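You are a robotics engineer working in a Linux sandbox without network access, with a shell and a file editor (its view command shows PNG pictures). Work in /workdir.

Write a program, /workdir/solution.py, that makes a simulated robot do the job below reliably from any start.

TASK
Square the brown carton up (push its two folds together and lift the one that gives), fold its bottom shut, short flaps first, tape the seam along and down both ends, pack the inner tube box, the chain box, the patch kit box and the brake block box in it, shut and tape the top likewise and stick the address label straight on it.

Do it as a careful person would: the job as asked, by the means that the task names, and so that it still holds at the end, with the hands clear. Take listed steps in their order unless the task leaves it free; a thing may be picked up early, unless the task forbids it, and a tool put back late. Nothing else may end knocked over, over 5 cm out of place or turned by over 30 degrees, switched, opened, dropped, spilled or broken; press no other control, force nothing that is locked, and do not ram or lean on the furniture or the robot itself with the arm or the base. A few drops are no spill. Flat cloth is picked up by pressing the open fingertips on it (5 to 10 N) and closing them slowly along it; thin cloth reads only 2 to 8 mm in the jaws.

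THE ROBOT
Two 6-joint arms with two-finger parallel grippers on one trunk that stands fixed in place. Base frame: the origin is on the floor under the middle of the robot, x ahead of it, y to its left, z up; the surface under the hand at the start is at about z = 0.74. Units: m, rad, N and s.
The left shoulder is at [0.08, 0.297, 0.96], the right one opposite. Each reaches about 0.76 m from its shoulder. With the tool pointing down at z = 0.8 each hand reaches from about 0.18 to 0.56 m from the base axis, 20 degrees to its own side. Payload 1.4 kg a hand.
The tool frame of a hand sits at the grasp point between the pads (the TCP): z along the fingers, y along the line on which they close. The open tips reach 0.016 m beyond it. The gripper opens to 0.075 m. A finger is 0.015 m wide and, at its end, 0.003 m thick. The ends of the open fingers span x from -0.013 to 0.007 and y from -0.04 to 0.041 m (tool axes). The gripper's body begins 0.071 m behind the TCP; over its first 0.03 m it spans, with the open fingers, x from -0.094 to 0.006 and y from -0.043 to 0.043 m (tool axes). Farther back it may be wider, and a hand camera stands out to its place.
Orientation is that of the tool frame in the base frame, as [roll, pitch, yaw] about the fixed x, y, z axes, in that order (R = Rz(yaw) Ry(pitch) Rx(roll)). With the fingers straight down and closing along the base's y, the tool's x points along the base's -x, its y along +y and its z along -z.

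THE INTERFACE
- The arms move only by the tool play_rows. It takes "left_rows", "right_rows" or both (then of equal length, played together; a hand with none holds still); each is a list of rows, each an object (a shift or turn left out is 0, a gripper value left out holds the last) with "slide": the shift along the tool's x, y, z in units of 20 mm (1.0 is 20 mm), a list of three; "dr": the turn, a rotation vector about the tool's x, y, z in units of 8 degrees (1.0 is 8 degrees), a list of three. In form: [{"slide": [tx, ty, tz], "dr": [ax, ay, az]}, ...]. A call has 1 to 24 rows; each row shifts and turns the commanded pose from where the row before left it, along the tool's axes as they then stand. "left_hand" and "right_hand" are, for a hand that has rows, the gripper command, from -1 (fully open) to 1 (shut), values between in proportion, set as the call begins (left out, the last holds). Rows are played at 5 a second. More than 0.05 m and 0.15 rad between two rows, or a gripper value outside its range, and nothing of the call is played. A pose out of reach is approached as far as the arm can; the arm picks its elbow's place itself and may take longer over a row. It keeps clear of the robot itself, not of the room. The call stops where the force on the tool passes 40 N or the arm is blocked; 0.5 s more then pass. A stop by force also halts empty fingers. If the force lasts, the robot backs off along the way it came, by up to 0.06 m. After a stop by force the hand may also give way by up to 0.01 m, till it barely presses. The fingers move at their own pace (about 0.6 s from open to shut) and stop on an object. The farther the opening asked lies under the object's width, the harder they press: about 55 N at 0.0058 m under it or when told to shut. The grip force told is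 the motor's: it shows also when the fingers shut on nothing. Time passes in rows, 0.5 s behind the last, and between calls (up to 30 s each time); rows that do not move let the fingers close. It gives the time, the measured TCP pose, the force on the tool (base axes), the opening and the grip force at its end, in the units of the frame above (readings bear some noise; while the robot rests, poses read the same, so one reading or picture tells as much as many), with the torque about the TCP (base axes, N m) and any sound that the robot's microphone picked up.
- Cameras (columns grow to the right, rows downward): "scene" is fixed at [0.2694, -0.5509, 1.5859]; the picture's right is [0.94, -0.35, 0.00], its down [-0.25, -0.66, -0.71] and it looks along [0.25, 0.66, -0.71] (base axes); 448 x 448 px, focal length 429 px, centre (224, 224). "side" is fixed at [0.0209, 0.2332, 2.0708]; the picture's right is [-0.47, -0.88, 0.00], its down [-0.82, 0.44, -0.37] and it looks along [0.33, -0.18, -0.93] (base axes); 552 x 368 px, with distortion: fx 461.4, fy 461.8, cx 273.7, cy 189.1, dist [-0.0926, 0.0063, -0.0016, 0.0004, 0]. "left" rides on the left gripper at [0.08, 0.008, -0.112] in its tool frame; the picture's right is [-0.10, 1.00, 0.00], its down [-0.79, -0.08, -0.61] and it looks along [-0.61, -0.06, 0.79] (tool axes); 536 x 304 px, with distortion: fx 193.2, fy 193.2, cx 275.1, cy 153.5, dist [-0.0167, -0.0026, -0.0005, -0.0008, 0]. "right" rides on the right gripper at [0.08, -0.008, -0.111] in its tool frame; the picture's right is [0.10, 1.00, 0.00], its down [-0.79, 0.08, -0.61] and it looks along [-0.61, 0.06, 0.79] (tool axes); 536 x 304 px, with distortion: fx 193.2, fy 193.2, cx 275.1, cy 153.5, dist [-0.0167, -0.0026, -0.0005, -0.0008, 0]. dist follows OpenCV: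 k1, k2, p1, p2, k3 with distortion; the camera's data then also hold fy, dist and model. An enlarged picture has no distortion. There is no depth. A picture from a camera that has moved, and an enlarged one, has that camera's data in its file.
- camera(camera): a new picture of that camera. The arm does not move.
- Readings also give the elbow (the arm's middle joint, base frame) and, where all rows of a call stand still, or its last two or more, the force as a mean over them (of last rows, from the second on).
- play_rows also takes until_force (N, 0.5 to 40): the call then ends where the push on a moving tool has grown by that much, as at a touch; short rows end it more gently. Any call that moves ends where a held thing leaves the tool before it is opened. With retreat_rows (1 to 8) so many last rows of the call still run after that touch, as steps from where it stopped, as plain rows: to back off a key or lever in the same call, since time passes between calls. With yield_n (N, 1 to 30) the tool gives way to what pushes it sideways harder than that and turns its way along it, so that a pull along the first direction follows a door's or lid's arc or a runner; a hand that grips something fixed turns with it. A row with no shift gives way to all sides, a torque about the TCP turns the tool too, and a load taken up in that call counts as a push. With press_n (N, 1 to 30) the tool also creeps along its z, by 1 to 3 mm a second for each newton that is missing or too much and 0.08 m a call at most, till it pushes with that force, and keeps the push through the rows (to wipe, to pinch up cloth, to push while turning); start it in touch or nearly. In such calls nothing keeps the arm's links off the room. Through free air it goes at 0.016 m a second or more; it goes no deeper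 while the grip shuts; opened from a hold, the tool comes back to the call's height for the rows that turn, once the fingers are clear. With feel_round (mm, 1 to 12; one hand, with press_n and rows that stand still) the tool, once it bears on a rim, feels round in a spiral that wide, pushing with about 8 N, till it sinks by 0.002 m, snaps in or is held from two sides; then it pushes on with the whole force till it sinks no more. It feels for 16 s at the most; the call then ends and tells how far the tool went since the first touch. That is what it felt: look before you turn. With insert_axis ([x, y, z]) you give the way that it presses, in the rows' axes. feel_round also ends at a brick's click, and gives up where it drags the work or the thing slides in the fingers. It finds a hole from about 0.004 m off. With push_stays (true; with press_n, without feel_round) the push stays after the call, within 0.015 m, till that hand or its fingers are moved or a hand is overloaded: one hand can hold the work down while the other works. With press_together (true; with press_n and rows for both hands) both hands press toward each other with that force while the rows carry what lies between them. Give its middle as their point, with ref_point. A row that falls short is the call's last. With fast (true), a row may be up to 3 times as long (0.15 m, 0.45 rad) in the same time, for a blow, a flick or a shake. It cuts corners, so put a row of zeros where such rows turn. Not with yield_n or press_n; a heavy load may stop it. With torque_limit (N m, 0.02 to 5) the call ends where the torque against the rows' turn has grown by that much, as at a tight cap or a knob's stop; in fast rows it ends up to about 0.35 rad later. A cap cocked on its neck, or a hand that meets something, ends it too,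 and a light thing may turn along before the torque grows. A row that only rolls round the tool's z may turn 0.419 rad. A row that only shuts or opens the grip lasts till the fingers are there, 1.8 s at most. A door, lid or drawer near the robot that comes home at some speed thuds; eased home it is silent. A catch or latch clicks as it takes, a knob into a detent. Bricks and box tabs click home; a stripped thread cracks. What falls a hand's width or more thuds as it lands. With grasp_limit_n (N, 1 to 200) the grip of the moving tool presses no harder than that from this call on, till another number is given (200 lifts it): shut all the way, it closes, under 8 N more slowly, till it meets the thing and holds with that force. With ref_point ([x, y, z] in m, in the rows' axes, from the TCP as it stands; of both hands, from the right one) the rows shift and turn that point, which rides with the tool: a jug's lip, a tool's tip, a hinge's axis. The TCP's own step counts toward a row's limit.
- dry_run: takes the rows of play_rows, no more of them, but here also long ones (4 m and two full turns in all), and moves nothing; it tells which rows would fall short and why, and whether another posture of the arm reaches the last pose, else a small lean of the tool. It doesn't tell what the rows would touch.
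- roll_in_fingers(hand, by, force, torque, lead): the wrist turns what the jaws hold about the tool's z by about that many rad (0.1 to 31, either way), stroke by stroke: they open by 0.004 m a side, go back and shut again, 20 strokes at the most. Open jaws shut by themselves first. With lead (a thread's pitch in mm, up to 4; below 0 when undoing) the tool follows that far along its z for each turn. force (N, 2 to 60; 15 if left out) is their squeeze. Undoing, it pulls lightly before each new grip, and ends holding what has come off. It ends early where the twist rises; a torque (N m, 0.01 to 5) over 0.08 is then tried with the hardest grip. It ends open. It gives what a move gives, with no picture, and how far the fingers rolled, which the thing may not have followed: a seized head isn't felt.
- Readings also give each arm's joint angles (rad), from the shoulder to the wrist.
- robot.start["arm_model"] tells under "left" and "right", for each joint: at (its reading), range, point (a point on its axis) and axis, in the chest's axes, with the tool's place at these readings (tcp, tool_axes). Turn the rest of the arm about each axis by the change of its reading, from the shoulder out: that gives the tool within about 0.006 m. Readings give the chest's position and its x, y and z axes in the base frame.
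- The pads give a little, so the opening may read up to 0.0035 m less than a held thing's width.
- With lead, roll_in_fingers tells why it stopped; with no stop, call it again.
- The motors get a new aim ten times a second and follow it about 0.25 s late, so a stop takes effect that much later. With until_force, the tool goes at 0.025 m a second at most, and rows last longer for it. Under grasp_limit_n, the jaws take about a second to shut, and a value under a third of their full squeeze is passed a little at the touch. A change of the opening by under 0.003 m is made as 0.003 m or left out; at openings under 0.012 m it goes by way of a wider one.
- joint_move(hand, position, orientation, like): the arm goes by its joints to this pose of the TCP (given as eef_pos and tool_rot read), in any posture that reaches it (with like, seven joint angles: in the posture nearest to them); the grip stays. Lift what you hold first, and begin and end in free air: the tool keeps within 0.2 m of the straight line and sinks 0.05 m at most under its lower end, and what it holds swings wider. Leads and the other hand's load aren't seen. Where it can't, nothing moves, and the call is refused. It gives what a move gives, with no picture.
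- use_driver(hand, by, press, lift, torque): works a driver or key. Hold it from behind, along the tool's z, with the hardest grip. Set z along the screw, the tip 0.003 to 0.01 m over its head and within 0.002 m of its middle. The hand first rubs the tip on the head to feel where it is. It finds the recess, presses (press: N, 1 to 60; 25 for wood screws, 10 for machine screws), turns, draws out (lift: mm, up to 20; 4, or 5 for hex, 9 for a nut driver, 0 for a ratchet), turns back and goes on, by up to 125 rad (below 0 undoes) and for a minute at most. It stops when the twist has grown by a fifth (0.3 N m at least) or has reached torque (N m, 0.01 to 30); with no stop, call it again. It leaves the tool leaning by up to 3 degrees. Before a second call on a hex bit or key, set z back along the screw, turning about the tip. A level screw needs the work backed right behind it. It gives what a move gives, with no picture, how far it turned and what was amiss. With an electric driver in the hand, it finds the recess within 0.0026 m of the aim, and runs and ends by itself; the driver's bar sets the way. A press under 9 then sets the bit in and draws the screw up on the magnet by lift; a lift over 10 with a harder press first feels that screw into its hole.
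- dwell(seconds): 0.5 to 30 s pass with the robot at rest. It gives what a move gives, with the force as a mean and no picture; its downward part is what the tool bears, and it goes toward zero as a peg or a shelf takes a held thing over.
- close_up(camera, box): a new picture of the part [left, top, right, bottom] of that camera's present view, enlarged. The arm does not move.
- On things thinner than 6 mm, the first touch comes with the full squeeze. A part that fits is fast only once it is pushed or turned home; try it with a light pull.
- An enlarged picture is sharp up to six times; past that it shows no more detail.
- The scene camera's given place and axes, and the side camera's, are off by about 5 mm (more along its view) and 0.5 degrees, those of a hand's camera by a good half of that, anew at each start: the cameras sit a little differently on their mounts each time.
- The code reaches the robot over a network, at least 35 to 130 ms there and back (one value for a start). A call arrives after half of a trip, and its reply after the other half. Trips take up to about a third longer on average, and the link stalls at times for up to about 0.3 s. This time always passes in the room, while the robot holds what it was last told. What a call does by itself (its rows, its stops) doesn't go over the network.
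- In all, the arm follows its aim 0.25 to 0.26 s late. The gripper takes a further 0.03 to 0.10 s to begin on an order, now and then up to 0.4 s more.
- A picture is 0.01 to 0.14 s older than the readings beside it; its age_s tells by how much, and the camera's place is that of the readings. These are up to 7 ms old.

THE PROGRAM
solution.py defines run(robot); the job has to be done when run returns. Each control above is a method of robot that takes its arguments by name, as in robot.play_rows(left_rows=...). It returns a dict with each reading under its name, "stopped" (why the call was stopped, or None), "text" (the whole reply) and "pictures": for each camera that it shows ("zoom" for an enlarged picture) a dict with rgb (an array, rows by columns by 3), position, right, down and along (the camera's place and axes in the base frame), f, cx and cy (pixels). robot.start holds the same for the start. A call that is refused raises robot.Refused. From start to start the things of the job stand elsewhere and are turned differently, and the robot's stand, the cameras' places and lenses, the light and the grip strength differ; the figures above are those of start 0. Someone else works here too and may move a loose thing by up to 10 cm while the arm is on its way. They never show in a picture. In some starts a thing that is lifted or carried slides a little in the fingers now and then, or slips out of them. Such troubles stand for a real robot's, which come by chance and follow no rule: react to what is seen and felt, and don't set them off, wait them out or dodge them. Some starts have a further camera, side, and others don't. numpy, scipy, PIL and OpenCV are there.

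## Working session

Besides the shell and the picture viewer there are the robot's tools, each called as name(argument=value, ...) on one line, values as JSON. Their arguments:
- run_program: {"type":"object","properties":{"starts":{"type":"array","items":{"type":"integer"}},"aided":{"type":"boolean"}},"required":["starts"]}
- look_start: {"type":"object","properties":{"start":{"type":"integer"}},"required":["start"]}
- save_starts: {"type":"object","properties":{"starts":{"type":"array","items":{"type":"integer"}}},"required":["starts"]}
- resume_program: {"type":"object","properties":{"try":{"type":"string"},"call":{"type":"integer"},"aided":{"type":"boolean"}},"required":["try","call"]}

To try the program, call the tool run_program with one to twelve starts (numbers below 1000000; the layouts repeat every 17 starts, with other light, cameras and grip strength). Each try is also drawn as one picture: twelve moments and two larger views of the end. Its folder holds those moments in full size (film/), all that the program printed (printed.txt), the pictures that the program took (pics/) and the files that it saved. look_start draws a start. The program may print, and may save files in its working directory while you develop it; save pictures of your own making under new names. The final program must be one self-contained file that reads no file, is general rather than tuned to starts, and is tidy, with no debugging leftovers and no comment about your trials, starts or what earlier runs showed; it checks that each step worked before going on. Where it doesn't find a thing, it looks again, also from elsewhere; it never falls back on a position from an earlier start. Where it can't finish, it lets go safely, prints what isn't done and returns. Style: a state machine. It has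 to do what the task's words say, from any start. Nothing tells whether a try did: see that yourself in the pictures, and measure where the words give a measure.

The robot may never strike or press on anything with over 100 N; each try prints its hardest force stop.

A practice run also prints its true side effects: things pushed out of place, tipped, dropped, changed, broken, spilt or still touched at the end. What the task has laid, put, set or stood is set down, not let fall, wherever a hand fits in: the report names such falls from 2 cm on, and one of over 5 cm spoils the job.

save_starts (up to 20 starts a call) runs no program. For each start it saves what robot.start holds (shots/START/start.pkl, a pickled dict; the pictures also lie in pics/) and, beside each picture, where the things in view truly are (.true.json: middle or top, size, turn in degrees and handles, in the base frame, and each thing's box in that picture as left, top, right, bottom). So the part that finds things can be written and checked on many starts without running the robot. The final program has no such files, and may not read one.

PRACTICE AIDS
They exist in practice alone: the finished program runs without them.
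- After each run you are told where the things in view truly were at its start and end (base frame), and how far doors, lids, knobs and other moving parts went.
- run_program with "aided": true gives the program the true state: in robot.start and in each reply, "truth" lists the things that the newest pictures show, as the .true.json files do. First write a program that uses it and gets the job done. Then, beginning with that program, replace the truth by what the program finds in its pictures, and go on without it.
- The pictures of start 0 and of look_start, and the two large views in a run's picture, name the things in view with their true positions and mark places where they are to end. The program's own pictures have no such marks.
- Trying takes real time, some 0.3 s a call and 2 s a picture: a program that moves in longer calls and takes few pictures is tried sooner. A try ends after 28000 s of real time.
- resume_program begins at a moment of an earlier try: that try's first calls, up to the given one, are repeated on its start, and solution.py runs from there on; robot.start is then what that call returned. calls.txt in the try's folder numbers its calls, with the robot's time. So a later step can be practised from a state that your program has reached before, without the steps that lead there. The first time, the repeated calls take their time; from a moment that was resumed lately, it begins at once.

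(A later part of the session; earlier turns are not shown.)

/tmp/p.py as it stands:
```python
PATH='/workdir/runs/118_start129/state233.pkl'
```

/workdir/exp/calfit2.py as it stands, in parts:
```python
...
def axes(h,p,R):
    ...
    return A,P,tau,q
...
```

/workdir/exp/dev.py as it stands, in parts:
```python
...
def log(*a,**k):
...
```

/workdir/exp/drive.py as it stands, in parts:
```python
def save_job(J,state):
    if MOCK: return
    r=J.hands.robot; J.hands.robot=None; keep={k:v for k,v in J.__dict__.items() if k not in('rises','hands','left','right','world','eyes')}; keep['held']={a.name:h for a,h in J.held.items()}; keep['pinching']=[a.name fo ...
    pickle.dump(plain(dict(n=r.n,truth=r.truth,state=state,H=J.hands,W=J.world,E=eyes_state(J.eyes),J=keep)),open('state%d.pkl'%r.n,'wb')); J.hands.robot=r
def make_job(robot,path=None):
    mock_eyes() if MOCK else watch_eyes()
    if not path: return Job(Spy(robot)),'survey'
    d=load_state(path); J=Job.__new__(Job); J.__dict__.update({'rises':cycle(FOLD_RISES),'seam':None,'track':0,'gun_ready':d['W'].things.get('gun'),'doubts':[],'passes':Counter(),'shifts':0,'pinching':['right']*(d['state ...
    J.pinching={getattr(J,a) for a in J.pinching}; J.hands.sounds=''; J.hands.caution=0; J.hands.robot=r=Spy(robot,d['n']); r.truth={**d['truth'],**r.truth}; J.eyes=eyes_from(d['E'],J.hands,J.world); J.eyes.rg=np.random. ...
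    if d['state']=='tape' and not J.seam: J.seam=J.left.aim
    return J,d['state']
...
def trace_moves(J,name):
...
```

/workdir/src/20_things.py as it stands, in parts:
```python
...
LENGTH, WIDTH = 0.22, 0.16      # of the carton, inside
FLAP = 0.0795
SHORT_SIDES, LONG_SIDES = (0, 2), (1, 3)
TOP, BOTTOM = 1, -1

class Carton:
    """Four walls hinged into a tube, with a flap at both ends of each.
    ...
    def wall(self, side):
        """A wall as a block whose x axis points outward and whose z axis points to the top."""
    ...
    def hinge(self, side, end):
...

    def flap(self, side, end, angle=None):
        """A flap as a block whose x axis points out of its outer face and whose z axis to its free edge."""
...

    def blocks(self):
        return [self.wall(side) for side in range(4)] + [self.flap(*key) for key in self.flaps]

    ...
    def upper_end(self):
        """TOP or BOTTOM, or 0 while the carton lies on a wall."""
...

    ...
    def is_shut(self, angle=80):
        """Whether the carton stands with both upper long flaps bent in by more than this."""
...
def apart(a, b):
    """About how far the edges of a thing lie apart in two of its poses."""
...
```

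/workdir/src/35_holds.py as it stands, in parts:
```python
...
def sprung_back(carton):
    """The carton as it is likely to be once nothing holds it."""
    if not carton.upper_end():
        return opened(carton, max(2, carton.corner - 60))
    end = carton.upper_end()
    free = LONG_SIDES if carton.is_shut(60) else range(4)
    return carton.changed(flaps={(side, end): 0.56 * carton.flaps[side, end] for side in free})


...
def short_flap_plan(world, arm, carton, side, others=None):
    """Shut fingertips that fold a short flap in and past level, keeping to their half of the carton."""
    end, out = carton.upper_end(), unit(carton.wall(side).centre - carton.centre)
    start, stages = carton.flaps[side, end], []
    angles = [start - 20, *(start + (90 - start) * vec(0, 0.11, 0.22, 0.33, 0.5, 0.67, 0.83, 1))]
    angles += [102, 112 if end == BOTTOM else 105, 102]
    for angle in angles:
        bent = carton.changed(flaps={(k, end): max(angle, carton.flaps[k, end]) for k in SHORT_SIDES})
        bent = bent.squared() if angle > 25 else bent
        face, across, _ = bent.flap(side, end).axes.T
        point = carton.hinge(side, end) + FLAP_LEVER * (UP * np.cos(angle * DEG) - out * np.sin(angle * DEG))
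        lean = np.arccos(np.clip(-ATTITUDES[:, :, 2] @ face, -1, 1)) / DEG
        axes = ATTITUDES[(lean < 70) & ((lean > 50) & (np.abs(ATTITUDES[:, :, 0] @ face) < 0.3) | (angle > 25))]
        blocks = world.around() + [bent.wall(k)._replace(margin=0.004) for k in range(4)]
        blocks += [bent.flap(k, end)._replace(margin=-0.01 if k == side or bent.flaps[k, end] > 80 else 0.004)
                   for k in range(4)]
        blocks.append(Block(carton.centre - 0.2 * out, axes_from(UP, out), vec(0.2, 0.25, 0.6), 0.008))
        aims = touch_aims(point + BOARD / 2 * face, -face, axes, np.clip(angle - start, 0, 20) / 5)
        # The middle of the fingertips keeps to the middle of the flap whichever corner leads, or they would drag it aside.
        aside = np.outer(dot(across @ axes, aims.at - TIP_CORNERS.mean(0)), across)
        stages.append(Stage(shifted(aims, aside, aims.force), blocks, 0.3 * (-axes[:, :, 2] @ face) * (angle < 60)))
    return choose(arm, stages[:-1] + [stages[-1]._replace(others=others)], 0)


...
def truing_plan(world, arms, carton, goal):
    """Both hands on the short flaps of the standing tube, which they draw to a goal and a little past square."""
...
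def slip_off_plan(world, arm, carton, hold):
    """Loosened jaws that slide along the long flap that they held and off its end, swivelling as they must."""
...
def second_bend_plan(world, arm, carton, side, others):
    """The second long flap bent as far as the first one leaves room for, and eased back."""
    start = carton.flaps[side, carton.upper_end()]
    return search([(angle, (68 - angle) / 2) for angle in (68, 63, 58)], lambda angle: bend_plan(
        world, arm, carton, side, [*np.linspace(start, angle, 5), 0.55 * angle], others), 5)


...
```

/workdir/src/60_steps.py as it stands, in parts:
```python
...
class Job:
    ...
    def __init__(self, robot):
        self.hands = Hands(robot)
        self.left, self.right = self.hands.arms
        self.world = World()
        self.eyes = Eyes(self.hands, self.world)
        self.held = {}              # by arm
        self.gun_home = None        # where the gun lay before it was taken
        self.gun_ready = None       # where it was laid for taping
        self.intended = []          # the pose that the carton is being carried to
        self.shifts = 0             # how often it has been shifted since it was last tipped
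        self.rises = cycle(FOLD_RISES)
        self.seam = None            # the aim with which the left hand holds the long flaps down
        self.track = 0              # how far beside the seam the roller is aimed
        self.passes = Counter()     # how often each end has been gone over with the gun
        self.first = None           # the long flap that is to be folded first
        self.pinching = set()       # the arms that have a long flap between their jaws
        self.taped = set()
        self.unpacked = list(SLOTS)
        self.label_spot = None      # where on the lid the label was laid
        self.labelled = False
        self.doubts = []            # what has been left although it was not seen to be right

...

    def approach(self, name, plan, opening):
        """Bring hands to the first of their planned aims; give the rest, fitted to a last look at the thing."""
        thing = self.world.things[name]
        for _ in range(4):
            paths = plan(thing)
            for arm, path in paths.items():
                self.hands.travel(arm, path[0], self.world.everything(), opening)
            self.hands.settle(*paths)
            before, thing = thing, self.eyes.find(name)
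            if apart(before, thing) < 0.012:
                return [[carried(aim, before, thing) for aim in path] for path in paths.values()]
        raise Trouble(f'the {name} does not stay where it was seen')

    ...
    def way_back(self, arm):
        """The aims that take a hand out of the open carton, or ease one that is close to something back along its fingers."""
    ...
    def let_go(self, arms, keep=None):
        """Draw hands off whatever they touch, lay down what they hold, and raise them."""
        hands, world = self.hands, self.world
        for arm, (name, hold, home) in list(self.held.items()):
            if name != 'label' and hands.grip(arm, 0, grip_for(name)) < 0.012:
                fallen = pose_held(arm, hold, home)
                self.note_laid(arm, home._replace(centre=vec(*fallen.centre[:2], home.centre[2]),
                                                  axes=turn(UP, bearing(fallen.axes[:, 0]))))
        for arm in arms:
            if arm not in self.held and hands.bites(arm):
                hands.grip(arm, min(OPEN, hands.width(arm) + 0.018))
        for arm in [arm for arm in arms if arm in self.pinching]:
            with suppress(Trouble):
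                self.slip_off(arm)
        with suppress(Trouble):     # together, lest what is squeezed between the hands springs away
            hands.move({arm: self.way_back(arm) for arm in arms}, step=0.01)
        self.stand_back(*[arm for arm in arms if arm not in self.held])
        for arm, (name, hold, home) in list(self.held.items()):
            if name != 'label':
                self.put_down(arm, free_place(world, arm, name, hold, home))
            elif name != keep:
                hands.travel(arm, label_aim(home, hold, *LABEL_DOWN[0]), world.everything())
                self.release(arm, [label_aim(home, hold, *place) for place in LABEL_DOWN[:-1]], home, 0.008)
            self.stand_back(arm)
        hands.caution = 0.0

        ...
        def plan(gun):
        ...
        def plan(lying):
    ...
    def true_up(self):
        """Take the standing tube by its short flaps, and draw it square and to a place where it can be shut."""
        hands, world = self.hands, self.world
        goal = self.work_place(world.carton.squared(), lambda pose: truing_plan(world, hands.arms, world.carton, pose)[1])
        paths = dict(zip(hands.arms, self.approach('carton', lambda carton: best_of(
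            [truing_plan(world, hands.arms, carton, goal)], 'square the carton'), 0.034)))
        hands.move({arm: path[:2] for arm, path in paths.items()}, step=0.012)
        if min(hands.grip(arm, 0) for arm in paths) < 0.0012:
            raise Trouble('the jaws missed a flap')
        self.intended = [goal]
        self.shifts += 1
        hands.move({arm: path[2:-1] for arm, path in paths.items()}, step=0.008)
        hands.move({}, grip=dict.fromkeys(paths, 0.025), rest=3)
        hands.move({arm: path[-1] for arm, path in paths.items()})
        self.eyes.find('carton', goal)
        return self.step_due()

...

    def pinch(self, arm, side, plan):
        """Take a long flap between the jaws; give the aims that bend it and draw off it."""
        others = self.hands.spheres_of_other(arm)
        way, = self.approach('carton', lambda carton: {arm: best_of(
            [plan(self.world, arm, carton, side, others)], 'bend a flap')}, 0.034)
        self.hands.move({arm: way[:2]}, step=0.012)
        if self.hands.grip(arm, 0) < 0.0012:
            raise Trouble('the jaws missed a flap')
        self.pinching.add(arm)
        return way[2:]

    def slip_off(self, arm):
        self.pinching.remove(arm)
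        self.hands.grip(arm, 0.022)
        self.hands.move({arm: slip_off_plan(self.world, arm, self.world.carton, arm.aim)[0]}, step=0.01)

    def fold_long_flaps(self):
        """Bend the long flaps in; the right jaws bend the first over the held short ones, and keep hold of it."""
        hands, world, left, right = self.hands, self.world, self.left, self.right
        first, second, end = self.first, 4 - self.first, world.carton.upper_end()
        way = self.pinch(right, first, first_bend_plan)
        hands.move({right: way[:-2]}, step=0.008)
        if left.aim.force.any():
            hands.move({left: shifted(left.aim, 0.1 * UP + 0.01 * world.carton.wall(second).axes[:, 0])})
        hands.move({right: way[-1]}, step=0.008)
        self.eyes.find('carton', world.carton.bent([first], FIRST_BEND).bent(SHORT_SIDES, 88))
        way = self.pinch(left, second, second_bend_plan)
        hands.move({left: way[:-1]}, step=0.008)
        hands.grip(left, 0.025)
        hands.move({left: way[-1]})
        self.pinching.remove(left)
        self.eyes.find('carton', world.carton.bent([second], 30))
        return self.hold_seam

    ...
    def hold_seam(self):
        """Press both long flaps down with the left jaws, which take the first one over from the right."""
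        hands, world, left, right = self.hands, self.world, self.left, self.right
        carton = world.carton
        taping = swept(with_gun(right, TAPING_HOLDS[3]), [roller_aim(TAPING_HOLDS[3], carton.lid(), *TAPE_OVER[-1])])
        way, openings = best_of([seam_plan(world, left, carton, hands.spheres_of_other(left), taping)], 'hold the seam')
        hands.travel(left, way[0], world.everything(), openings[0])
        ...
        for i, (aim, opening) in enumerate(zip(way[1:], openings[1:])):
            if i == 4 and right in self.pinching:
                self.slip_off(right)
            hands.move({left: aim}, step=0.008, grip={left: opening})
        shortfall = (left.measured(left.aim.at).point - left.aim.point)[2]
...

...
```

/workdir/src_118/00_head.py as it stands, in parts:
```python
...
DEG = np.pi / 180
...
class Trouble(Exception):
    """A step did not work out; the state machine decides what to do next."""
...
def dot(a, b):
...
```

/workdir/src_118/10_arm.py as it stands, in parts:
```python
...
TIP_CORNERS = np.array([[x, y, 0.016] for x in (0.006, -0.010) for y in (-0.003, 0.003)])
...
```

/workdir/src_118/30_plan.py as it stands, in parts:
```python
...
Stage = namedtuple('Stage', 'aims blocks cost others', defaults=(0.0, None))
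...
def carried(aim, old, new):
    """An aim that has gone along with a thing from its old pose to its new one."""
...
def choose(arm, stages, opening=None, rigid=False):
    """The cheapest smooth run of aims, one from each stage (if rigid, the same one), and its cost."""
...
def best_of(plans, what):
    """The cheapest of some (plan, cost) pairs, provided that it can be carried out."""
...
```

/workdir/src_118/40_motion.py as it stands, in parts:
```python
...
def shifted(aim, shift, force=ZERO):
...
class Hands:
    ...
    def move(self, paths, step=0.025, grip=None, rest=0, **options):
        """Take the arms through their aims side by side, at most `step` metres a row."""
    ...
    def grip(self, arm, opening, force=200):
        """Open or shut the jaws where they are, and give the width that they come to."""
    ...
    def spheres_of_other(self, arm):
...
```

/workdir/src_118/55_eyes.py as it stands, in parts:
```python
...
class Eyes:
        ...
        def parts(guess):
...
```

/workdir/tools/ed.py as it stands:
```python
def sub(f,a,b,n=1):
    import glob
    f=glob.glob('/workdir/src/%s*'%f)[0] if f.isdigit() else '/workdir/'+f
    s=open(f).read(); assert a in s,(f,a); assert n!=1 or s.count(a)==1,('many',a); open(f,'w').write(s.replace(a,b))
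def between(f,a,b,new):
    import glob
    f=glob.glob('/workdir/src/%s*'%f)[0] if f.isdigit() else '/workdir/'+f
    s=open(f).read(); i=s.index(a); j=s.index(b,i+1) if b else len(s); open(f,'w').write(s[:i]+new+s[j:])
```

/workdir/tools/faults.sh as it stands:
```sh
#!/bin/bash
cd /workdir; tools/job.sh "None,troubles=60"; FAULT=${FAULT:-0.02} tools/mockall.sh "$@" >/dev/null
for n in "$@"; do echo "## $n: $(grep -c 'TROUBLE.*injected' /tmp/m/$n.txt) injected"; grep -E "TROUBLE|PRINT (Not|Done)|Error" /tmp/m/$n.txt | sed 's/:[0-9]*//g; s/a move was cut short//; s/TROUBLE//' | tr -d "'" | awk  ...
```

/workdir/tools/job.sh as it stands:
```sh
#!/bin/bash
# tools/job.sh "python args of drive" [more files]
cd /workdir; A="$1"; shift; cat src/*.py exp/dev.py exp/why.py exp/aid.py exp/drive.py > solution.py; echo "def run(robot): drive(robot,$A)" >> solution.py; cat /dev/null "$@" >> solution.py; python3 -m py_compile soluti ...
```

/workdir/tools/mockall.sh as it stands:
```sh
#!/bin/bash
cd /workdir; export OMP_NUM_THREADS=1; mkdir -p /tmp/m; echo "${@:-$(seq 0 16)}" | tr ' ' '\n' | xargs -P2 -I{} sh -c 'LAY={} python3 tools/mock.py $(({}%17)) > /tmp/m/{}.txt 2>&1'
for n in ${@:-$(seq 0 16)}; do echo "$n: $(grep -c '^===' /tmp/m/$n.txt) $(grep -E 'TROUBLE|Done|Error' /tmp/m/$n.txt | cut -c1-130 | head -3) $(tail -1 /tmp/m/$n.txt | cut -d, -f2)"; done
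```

```bash
cd /workdir/tools; python3 - <<'EOF'
from ed import *
sub('60','''    def approach(self, name, plan, opening):
        """Bring hands to the first of their planned aims; give the rest, fitted to a last look at the thing."""''',
'''    def approach(self, name, plan, opening, parts=alone):
        """Bring hands to the first of their planned aims; give them all, fitted to a last look at the thing.

        If that look shows the thing, or the parts of it that are to be gripped, somewhere else, the aims are planned anew.
        """''')
sub('60','''            if apart(before, thing) < 0.012:''','''            if max(map(apart, parts(before), parts(thing))) < 0.012:''')
sub('60','''        self.pinching = set()       # the arms that have a long flap between their jaws''','''        self.pinching = {}          # by arm, the side of the long flap that is between its jaws''')
sub('60','''        for arm in [arm for arm in arms if arm in self.pinching]:
            with suppress(Trouble):
                self.slip_off(arm)
        with suppress(Trouble):     # together, lest what is squeezed between the hands springs away
            hands.move({arm: self.way_back(arm) for arm in arms}, step=0.01)
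''','''        with suppress(Trouble):     # together, lest what is squeezed between the hands springs away
            hands.move({arm: arm.aim if arm in self.pinching else self.way_back(arm) for arm in arms}, step=0.01)
        for arm in [arm for arm in arms if arm in self.pinching]:
            with suppress(Trouble):
                self.ease_off(arm)
''')
between('60','''    def pinch(self, arm, side, plan):''','''    def fold_long_flaps(self):''','''    def pinch(self, arm, side, plan):
        """Take a long flap between the jaws; give the aims that bend it."""
        others = self.hands.spheres_of_other(arm)
        way, = self.approach('carton', lambda carton: {arm: best_of([plan(self.world, arm, carton, side, others)], 'bend a flap')},
                             0.034, lambda carton: carton.upper_flaps([side]))
        self.hands.move({arm: way[:2]}, step=0.012)
        if self.hands.grip(arm, 0) < 0.0012:
            raise Trouble('the jaws missed a flap')
        self.pinching[arm] = side
        return way[2:]

    def ease_off(self, arm):
        """Go back with a pinched flap to where it rests, and only then draw the jaws off it."""
        carton, side = self.world.carton, self.pinching.pop(arm)
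        angle = np.arcsin(abs(arm.aim.axes[2, 1])) / DEG
        bent, resting = (carton.flap(side, carton.upper_end(), part * angle) for part in (1, SET))
        self.hands.move({arm: carried(arm.aim, bent, resting)}, step=0.008)
        self.hands.grip(arm, 0.025)
        self.hands.move({arm: shifted(arm.aim, 0.05 * resting.axes[:, 2])})

''')
sub('60','''        hands.move({left: way[:-1]}, step=0.008)
        hands.grip(left, 0.025)
        hands.move({left: way[-1]})
        self.pinching.remove(left)
''','''        hands.move({left: way[:-2]}, step=0.008)
        self.ease_off(left)
''')
sub('60','''            if i == 4 and right in self.pinching:
                self.slip_off(right)
''','''            if i == 4 and self.pinching.pop(right, None):
                hands.grip(right, 0.022)
                hands.move({right: slip_off_plan(world, right, carton, right.aim)[0]}, step=0.01)
''')
sub('60','''        paths = dict(zip(hands.arms, self.approach('carton', lambda carton: best_of(
            [truing_plan(world, hands.arms, carton, goal)], 'square the carton'), 0.034)))
''','''        ways = self.approach('carton', lambda carton: best_of([truing_plan(world, hands.arms, carton, goal)], 'square the carton'),
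                             0.034, lambda carton: carton.upper_flaps(SHORT_SIDES))
        paths = dict(zip(hands.arms, ways))
''')
sub('20','''    def blocks(self):
        return [self.wall''','''    def upper_flaps(self, sides):
        return [self.flap(side, self.upper_end()) for side in sides]

    def blocks(self):
        return [self.wall''')
sub('20','''FLAP = 0.0795
''','''FLAP = 0.0795
SET = 0.55                      # the part of its bend that a flap keeps once it is let go
''')
sub('35','0.56 * carton.flaps[side, end]','SET * carton.flaps[side, end]')
sub('35','0.55 * angle]','SET * angle]')
EOF
cd /workdir; sed -i "s/keep\['pinching'\]=\[a.name for a in J.pinching\]/keep['pinching']={a.name:s for a,s in J.pinching.items()}/; s/J.pinching={getattr(J,a) for a in J.pinching}/J.pinching={getattr(J,a):J.first for a in J.pinching}/" exp/drive.py; grep -n pinching exp/*.py | cut -c1-120 | head; grep -n "def fold_long_flaps" -B3 -A3 src/60_steps.py
```

```text
exp/drive.py:3:    r=J.hands.robot; J.hands.robot=None; keep={k:v for k,v in J.__dict__.items() if k not in('rises','han
exp/drive.py:8:    d=load_state(path); J=Job.__new__(Job); J.__dict__.update({'rises':cycle(FOLD_RISES),'seam':None,'tra
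exp/drive.py:9:    J.pinching={getattr(J,a):J.first for a in J.pinching}; J.hands.sounds=''; J.hands.caution=0; J.hands.
490-        self.hands.grip(arm, 0.025)
491-        self.hands.move({arm: shifted(arm.aim, 0.05 * resting.axes[:, 2])})
492-
493:    def fold_long_flaps(self):
494-        """Bend the long flaps in; the right jaws bend the first over the held short ones, and keep hold of it."""
495-        hands, world, left, right = self.hands, self.world, self.left, self.right
496-        first, second, end = self.first, 4 - self.first, world.carton.upper_end()
```

```bash
cd /workdir/tools; python3 - <<'EOF'
from ed import *
sub('35','''    free = LONG_SIDES if carton.is_shut(60) else range(4)
''','''    free = LONG_SIDES if max(carton.flaps[side, end] for side in LONG_SIDES) > 60 else range(4)
''')
EOF
cd /workdir; cat > exp/x_short.py <<'EOF'
def run(robot):
    J,st=make_job(robot,PATH); log(st); trace_moves(J,True); Carton.is_askew=lambda s: False
    try: getattr(J,st)()
    except Trouble as e: log('T',e)
EOF
echo "PATH='/workdir/runs/118_start124/state184.pkl'" > /tmp/p.py; tools/job.sh None /tmp/p.py exp/x_short.py
```

```text
(no output)
```

resume_program(try="118_start124", call=184, aided=true)

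```text
start 124: the program ran to its end; ended at 412 s after 71 calls; force stops 0; side effects: spares carton left bottom is still touched; spares carton right bottom is still touched; picture: runs/123_start124/film.png
truly, at the start (base frame, m): brown carton middle [0.415, -0.051, 0.742], turned -88.0 degrees; inner tube box middle [0.331, 0.156, 0.761], turned -46.0 degrees; brown carton inside top [0.371, -0.052, 0.823], turned -88.0 degrees; chain box middle [0.324, 0.282, 0.755], turned 25.0 degrees; patch kit box middle [0.446, 0.122, 0.752], turned -42.0 degrees; brake block box middle [0.469, 0.213, 0.755], turned -114.0 degrees; address label middle [0.585, 0.239, 0.815], turned -120.0 degrees; brown carton left bottom flap middle [0.327, -0.024, 0.748], turned to 0.0 degrees (shut 90.0, open 0.0); brown carton front bottom flap middle [0.324, -0.054, 0.742], turned to 0.0 degrees (shut 90.0, open 0.0); brown carton left wall middle [0.414, -0.021, 0.748], turned to 2.0 degrees (shut 90.0, open 0.0); brown carton back bottom flap middle [0.33, -0.214, 0.751], turned to 0.0 degrees (shut 90.0, open 0.0); brown carton back wall middle [0.422, -0.21, 0.751], turned to 178.0 degrees (shut 90.0, open 0.0); brown carton left top flap middle [0.501, -0.017, 0.748], turned to 0.0 degrees (shut 90.0, open 0.0); brown carton front top flap middle [0.507, -0.047, 0.742], turned to 0.0 degrees (shut 90.0, open 0.0); label feeder middle [0.607, 0.226, 0.777], turned -120.0 degrees; brown carton back top flap middle [0.513, -0.207, 0.751], turned to 0.0 degrees (shut 90.0, open 0.0)
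truly, at the end (base frame, m): brown carton middle [0.311, -0.089, 0.871], turned -93.0 degrees; inner tube box middle [0.331, 0.156, 0.761], turned -46.0 degrees; brown carton inside top [0.393, -0.093, 0.916], turned -93.0 degrees; chain box middle [0.324, 0.282, 0.755], turned 25.0 degrees; patch kit box middle [0.446, 0.122, 0.752], turned -42.0 degrees; brake block box middle [0.469, 0.213, 0.755], turned -114.0 degrees; address label middle [0.585, 0.239, 0.815], turned -120.0 degrees; brown carton left bottom flap middle [0.395, -0.024, 0.909], turned to 103.3 degrees (shut 90.0, open 0.0); brown carton right bottom flap middle [0.39, -0.168, 0.908], turned to 104.3 degrees (shut 90.0, open 0.0); brown carton front bottom flap middle [0.31, -0.088, 0.963], turned to -1.5 degrees (shut 90.0, open 0.0); brown carton back bottom flap middle [0.475, -0.104, 0.963], turned to -1.5 degrees (shut 90.0, open 0.0); brown carton back wall middle [0.474, -0.103, 0.871], turned to 92.5 degrees (shut 90.0, open 0.0); brown carton left wall middle [0.398, 0.016, 0.871], turned to 87.5 degrees (shut 90.0, open 0.0); brown carton right wall middle [0.387, -0.208, 0.871], turned to 87.5 degrees (shut 90.0, open 0.0); brown carton front top flap middle [0.313, -0.089, 0.78], turned to 2.0 degrees (shut 90.0, open 0.0); brown carton back top flap middle [0.474, -0.104, 0.78], turned to -0.3 degrees (shut 90.0, open 0.0)
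truly, parts that move: brown carton left bottom flap turns from 90 (shut) to 0 (open) degrees: 0 at the start, -0.3 to 121.8 on the way, 103.3 at the end; brown carton front bottom flap turns from 90 (shut) to 0 (open) degrees: 0 at the start, -7.3 to 0.1 on the way, -1.5 at the end; brown carton left wall turns from 90 (shut) to 0 (open) degrees: 2 at the start, 2 to 88.9 on the way, 87.5 at the end; brown carton back bottom flap turns from 90 (shut) to 0 (open) degrees: 0 at the start, -10.2 to 0 on the way, -1.5 at the end; brown carton back wall turns from 90 (shut) to 0 (open) degrees: 178 at the start, 91.1 to 178 on the way, 92.5 at the end; brown carton left top flap turns from 90 (shut) to 0 (open) degrees: 0 at the start, 0 to 0 on the way, 0 at the end; brown carton front top flap turns from 90 (shut) to 0 (open) degrees: 0 at the start, 0 to 2 on the way, 2 at the end; brown carton back top flap turns from 90 (shut) to 0 (open) degrees: 0 at the start, -0.3 to 0 on the way, -0.3 at the end
```

```bash
cd /workdir; cat runs/123_start124/log.txt | sed -E 's/dq \[[^]]*\]//' | cut -c1-140 | head -40
```

```text
fold_short_flaps
#194 fold_short_flaps carton 0.393 -0.093 0.871 u89 z-1.00 th89 T1=-3 T3=3 | off 3 slr 7.08/0.23 1s -3 +2 -1 yaw-0.0 th+0 B1+3 B3+5 
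 >196 0.393 -0.093 0.871 u89 z-1.00 th89  tilt 0.0 
 >198 0.393 -0.093 0.871 u89 z-1.00 th89  tilt 0.0 
 >200 0.394 -0.097 0.871 u88 z-1.00 th80 B0=7 B2=7 tilt 0.0  
        l [0.4   0.01  0.968] err [ 1 -3  0]  F [-0.2 -1.9  1.4] w 0.0000 
        r [ 0.379 -0.196  0.971] err [-1  3  2]  F [ 3.1  2.2 -3.1] w 0.0000
 >202 0.395 -0.097 0.871 u88 z-1.00 th80 B0=14 B2=16 tilt 0.0  
        l [0.399 0.003 0.966] err [ 2 -1  0]  F [-0.4 -3.1  0.9] w 0.0000 
        r [ 0.382 -0.189  0.968] err [2 1 0]  F [ 1.4  4.5 -2.5] w 0.0000
#205 fold_short_flaps carton 0.395 -0.097 0.871 u88 z-1.00 th80 B0=14 B2=16 | off 5 slr 6.05/0.12 0s -4 +1 -1 yaw+0.6 th-1 B3+5 
 >207 0.395 -0.097 0.871 u88 z-1.00 th80 B0=19 B2=24 tilt 0.0  
        l [ 0.401 -0.001  0.962] err [ 4  3 -2]  F [-1.2 -3.9 -0.8] w 0.0000 
        r [ 0.384 -0.182  0.965] err [ 3 -1  1]  F [ 2.2  4.8 -4.7] w 0.0000
 >209 0.395 -0.097 0.871 u88 z-1.00 th80 B0=30 B1=-6 B2=40 B3=-3 tilt 0.0  
        l [ 0.387 -0.002  0.95 ] err [ 2 13 -5]  F [-1.9 -4.6 -1.2] w 0.0000 
        r [ 0.385 -0.171  0.957] err [ 4 -2  1]  F [ 1.9  4.4 -5.7] w 0.0000
 >211 0.398 -0.097 0.871 u88 z-1.00 th80 B0=46 B1=-10 B2=54 B3=-7 tilt 0.0  
        l [ 0.389 -0.009  0.941] err [ 5 15 -3]  F [-2.1 -5.5 -4.4] w 0.0000 
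        r [ 0.389 -0.163  0.948] err [ 9 -3  3]  F [-3.   2.  -1.6] w 0.0000
 >213 0.396 -0.096 0.871 u87 z-1.00 th87 B0=77 B1=-2 B2=79 tilt 0.0  
        l [ 0.391 -0.018  0.926] err [ 7 12 -7]  F [-1.5 -3.5 -3.3] w 0.0000 
        r [ 0.383 -0.158  0.928] err [ 2 -5 -5]  F [-1.7  0.5 -0.5] w 0.0000
 >215 0.394 -0.096 0.871 u87 z-1.00 th88 B0=101 B2=96 tilt 0.0  
        l [ 0.39  -0.022  0.91 ] err [ 3 10 -9]  F [-1.2 -1.5 -1.9] w 0.0000 
        r [ 0.38  -0.154  0.913] err [-1 -2 -6]  F [ 0.1 -0.9 -1.6] w 0.0000
 >217 0.394 -0.096 0.871 u87 z-1.00 th88 B0=111 B2=108 tilt 0.0  
        l [ 0.389 -0.024  0.901] err [ 2  8 -7]  F [-0.   0.1 -2.7] w 0.0000 
        r [ 0.381 -0.156  0.902] err [ 0 -4 -6]  F [ 0.  -1.8 -1.7] w 0.0000
 >219 0.394 -0.096 0.871 u87 z-1.00 th88 B0=122 B2=118 tilt 0.0  
        l [ 0.387 -0.021  0.89 ] err [ 0  7 -9]  F [ 0.1  1.5 -1.3] w 0.0000 
        r [ 0.381 -0.159  0.893] err [ 0 -4 -6]  F [ 0.1 -2.7 -0.8] w 0.0000
 >221 0.394 -0.096 0.871 u87 z-1.00 th88 B0=114 B2=111 tilt 0.0  
        l [ 0.381 -0.024  0.899] err [ -6   7 -10]  F [-1.   1.1  0.4] w 0.0000 
        r [ 0.377 -0.156  0.9  ] err [-3 -4 -8]  F [-1.1 -2.   0.4] w 0.0000
 >223 0.394 -0.096 0.871 u87 z-1.00 th88 B0=114 B2=111 tilt 0.0  
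        l [ 0.381 -0.024  0.899] err [ -6   7 -10]  F [-0.9  1.1  0.4] w 0.0000
 >225 0.394 -0.096 0.871 u87 z-1.00 th88 B0=99 B2=111 tilt 0.0  
        l [ 0.381 -0.028  0.911] err [-7  4 -8]  F [-1.   1.4  2.6] w 0.0000
 >227 0.394 -0.096 0.871 u87 z-1.00 th88 B0=84 B2=111 tilt 0.0  
```

```bash
cd /workdir/tools; python3 - <<'EOF'
from ed import *
sub('35','''        # The middle of the fingertips keeps to the middle of the flap whichever corner leads, or they would drag it aside.
        aside = np.outer(dot(across @ axes, aims.at - TIP_CORNERS.mean(0)), across)
        stages.append(Stage(shifted(aims, aside, aims.force), blocks, 0.3 * (-axes[:, :, 2] @ face) * (angle < 60)))
    return choose(arm, stages[:-1] + [stages[-1]._replace(others=others)], 0)
''','''        # The fingertips keep to one line across the flap whichever of their corners leads, or they would drag it aside.
        aside = np.outer(dot(across @ axes, aims.at - TIP_CORNERS.mean(0)), across)
        stages.append(Stage(shifted(aims, aside, aims.force), blocks, 0.3 * (-axes[:, :, 2] @ face) * (angle < 60)))
    way, cost = choose(arm, stages[:-1] + [stages[-1]._replace(others=others)], 0)
    # They first bear a little toward the corner that wants to close, so that the push keeps the carton square.
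    sharp = -carton.wall(side).axes[:, 1]
    return [shifted(aim, (0.005 - (way[2].point - carton.hinge(side, end)) @ sharp) * sharp, aim.force) for aim in way], cost
''')
EOF
cd /workdir; grep -n "TIP_CORNERS =" -A1 src/10_arm.py; tools/job.sh None /tmp/p.py exp/x_short.py
```

```text
14:TIP_CORNERS = np.array([[x, y, 0.016] for x in (0.006, -0.010) for y in (-0.003, 0.003)])
15-
```

resume_program(try="118_start124", call=184, aided=true)

```text
start 124: the program ran to its end; ended at 412 s after 69 calls; force stops 0; side effects: spares carton left bottom is still touched; spares carton right bottom is still touched; picture: runs/124_start124/film.png
truly, at the start (base frame, m): brown carton middle [0.415, -0.051, 0.742], turned -88.0 degrees; inner tube box middle [0.331, 0.156, 0.761], turned -46.0 degrees; brown carton inside top [0.371, -0.052, 0.823], turned -88.0 degrees; chain box middle [0.324, 0.282, 0.755], turned 25.0 degrees; patch kit box middle [0.446, 0.122, 0.752], turned -42.0 degrees; brake block box middle [0.469, 0.213, 0.755], turned -114.0 degrees; address label middle [0.585, 0.239, 0.815], turned -120.0 degrees; brown carton left bottom flap middle [0.327, -0.024, 0.748], turned to 0.0 degrees (shut 90.0, open 0.0); brown carton front bottom flap middle [0.324, -0.054, 0.742], turned to 0.0 degrees (shut 90.0, open 0.0); brown carton left wall middle [0.414, -0.021, 0.748], turned to 2.0 degrees (shut 90.0, open 0.0); brown carton back bottom flap middle [0.33, -0.214, 0.751], turned to 0.0 degrees (shut 90.0, open 0.0); brown carton back wall middle [0.422, -0.21, 0.751], turned to 178.0 degrees (shut 90.0, open 0.0); brown carton left top flap middle [0.501, -0.017, 0.748], turned to 0.0 degrees (shut 90.0, open 0.0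); brown carton front top flap middle [0.507, -0.047, 0.742], turned to 0.0 degrees (shut 90.0, open 0.0); label feeder middle [0.607, 0.226, 0.777], turned -120.0 degrees; brown carton back top flap middle [0.513, -0.207, 0.751], turned to 0.0 degrees (shut 90.0, open 0.0)
truly, at the end (base frame, m): brown carton middle [0.31, -0.093, 0.871], turned -90.0 degrees; inner tube box middle [0.331, 0.156, 0.761], turned -46.0 degrees; brown carton inside top [0.392, -0.093, 0.916], turned -90.0 degrees; chain box middle [0.324, 0.282, 0.755], turned 25.0 degrees; patch kit box middle [0.446, 0.122, 0.752], turned -42.0 degrees; brake block box middle [0.469, 0.213, 0.755], turned -114.0 degrees; address label middle [0.585, 0.239, 0.815], turned -120.0 degrees; brown carton left bottom flap middle [0.39, -0.023, 0.907], turned to 105.5 degrees (shut 90.0, open 0.0); brown carton front bottom flap middle [0.31, -0.093, 0.963], turned to 0.1 degrees (shut 90.0, open 0.0); brown carton right bottom flap middle [0.394, -0.169, 0.907], turned to 105.5 degrees (shut 90.0, open 0.0); brown carton back wall middle [0.474, -0.099, 0.871], turned to 92.5 degrees (shut 90.0, open 0.0); brown carton back bottom flap middle [0.474, -0.099, 0.963], turned to 0.0 degrees (shut 90.0, open 0.0); brown carton left wall middle [0.391, 0.016, 0.871], turned to 87.5 degrees (shut 90.0, open 0.0); brown carton right wall middle [0.393, -0.208, 0.871], turned to 87.5 degrees (shut 90.0, open 0.0); brown carton front top flap middle [0.311, -0.093, 0.78], turned to 1.1 degrees (shut 90.0, open 0.0); brown carton back top flap middle [0.474, -0.099, 0.78], turned to -0.1 degrees (shut 90.0, open 0.0)
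truly, parts that move: brown carton left bottom flap turns from 90 (shut) to 0 (open) degrees: 0 at the start, -0.3 to 121.8 on the way, 105.5 at the end; brown carton front bottom flap turns from 90 (shut) to 0 (open) degrees: 0 at the start, 0 to 0.1 on the way, 0.1 at the end; brown carton left wall turns from 90 (shut) to 0 (open) degrees: 2 at the start, 2 to 88.9 on the way, 87.5 at the end; brown carton back bottom flap turns from 90 (shut) to 0 (open) degrees: 0 at the start, 0 to 0 on the way, 0 at the end; brown carton back wall turns from 90 (shut) to 0 (open) degrees: 178 at the start, 91.1 to 178 on the way, 92.5 at the end; brown carton left top flap turns from 90 (shut) to 0 (open) degrees: 0 at the start, 0 to 0 on the way, 0 at the end; brown carton front top flap turns from 90 (shut) to 0 (open) degrees: 0 at the start, 0 to 1.1 on the way, 1.1 at the end; brown carton back top flap turns from 90 (shut) to 0 (open) degrees: 0 at the start, -0.1 to 0 on the way, -0.1 at the end
```

```bash
cd /workdir; cat runs/124_start124/log.txt | sed -E 's/dq \[[^]]*\]//' | cut -c1-140 | head -26
```

```text
fold_short_flaps
#194 fold_short_flaps carton 0.393 -0.093 0.871 u89 z-1.00 th89 T1=-3 T3=3 | off 3 slr 6.85/0.19 1s -3 +2 -1 yaw-0.2 th+0 B1+3 
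 >196 0.393 -0.093 0.871 u89 z-1.00 th89  tilt 0.0 
 >198 0.393 -0.093 0.871 u89 z-1.00 th89  tilt 0.0 
 >200 0.395 -0.095 0.871 u89 z-1.00 th88 B0=8 B2=7 tilt 0.0  
        l [0.389 0.012 0.969] err [ 1 -1  0]  F [-0.1 -2.5  0.5] w 0.0000 
        r [ 0.391 -0.196  0.971] err [0 3 2]  F [ 1.9  1.6 -1.3] w 0.0000
 >202 0.395 -0.096 0.871 u89 z-1.00 th88 B0=16 B2=17 tilt -0.0  
        l [0.387 0.003 0.967] err [ 1 -2  0]  F [-0.3 -2.9  0.7] w 0.0000 
        r [ 0.393 -0.188  0.968] err [1 2 1]  F [ 2.   4.8 -3.4] w 0.0000
#205 fold_short_flaps carton 0.395 -0.096 0.871 u89 z-1.00 th88 B0=16 B2=17 | off 6 slr 6.02/0.11 0s -3 +1 -1 yaw+0.4 th-1 B1+3 B3+4 
 >207 0.395 -0.096 0.871 u89 z-1.00 th88 B0=24 B2=27 tilt 0.0  
        l [ 0.388 -0.003  0.962] err [ 2  1 -2]  F [-1.  -3.2 -0.4] w 0.0000 
        r [ 0.394 -0.18   0.964] err [1 1 0]  F [ 2.6  4.3 -4.7] w 0.0000
 >209 0.393 -0.096 0.871 u90 z-1.00 th88 B0=38 B2=45 tilt 0.0  
        l [ 0.372 -0.006  0.949] err [-1  8 -6]  F [-1.3 -3.1  0.1] w 0.0000 
        r [ 0.393 -0.168  0.955] err [ 1  1 -1]  F [ 1.4  3.  -3.9] w 0.0000
 >211 0.393 -0.096 0.871 u90 z-1.00 th88 B0=60 B2=61 tilt 0.0  
        l [ 0.371 -0.015  0.938] err [-1  8 -6]  F [-1.2 -2.5 -0.9] w 0.0000 
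        r [ 0.393 -0.164  0.942] err [ 1 -4 -3]  F [-2.4  1.8 -0.7] w 0.0000
 >213 0.393 -0.096 0.871 u90 z-1.00 th88 B0=81 B2=81 tilt 0.0  
        l [ 0.371 -0.021  0.925] err [-1  7 -8]  F [ 0.  -2.1 -2.4] w 0.0000 
        r [ 0.394 -0.16   0.927] err [ 2 -6 -6]  F [-1.5  1.2 -0.7] w 0.0000
 >215 0.393 -0.096 0.871 u90 z-1.00 th88 B0=101 B2=98 tilt 0.0  
        l [ 0.374 -0.022  0.91 ] err [-2  9 -9]  F [-0.2 -0.9 -2.3] w 0.0000 
        r [ 0.392 -0.155  0.912] err [-1 -4 -7]  F [ 0.3  0.3 -2.9] w 0.0000
```

```bash
cd /workdir; tools/job.sh "None,troubles=0"; tools/mockall.sh 0 5 10 13 2>&1 | tail -8 | cut -c1-200; tools/faults.sh 1 2 2>&1 | tail -12 | cut -c1-200; tools/job.sh "None,troubles=10"
```

```text
0: 34 PRINT Done.  cpu 89.5
5: 30 PRINT Done.  cpu 98.8
10: 31 PRINT Done.  cpu 66.1
13: 31 PRINT Done.  cpu 64.9
## 1: 9 injected
      1     after  injected  [tape, approach, travel, move]
      1 PRINT Done.
## 2: 13 injected
      1     after  injected  [lay_label, move]
      1 PRINT Done.
```

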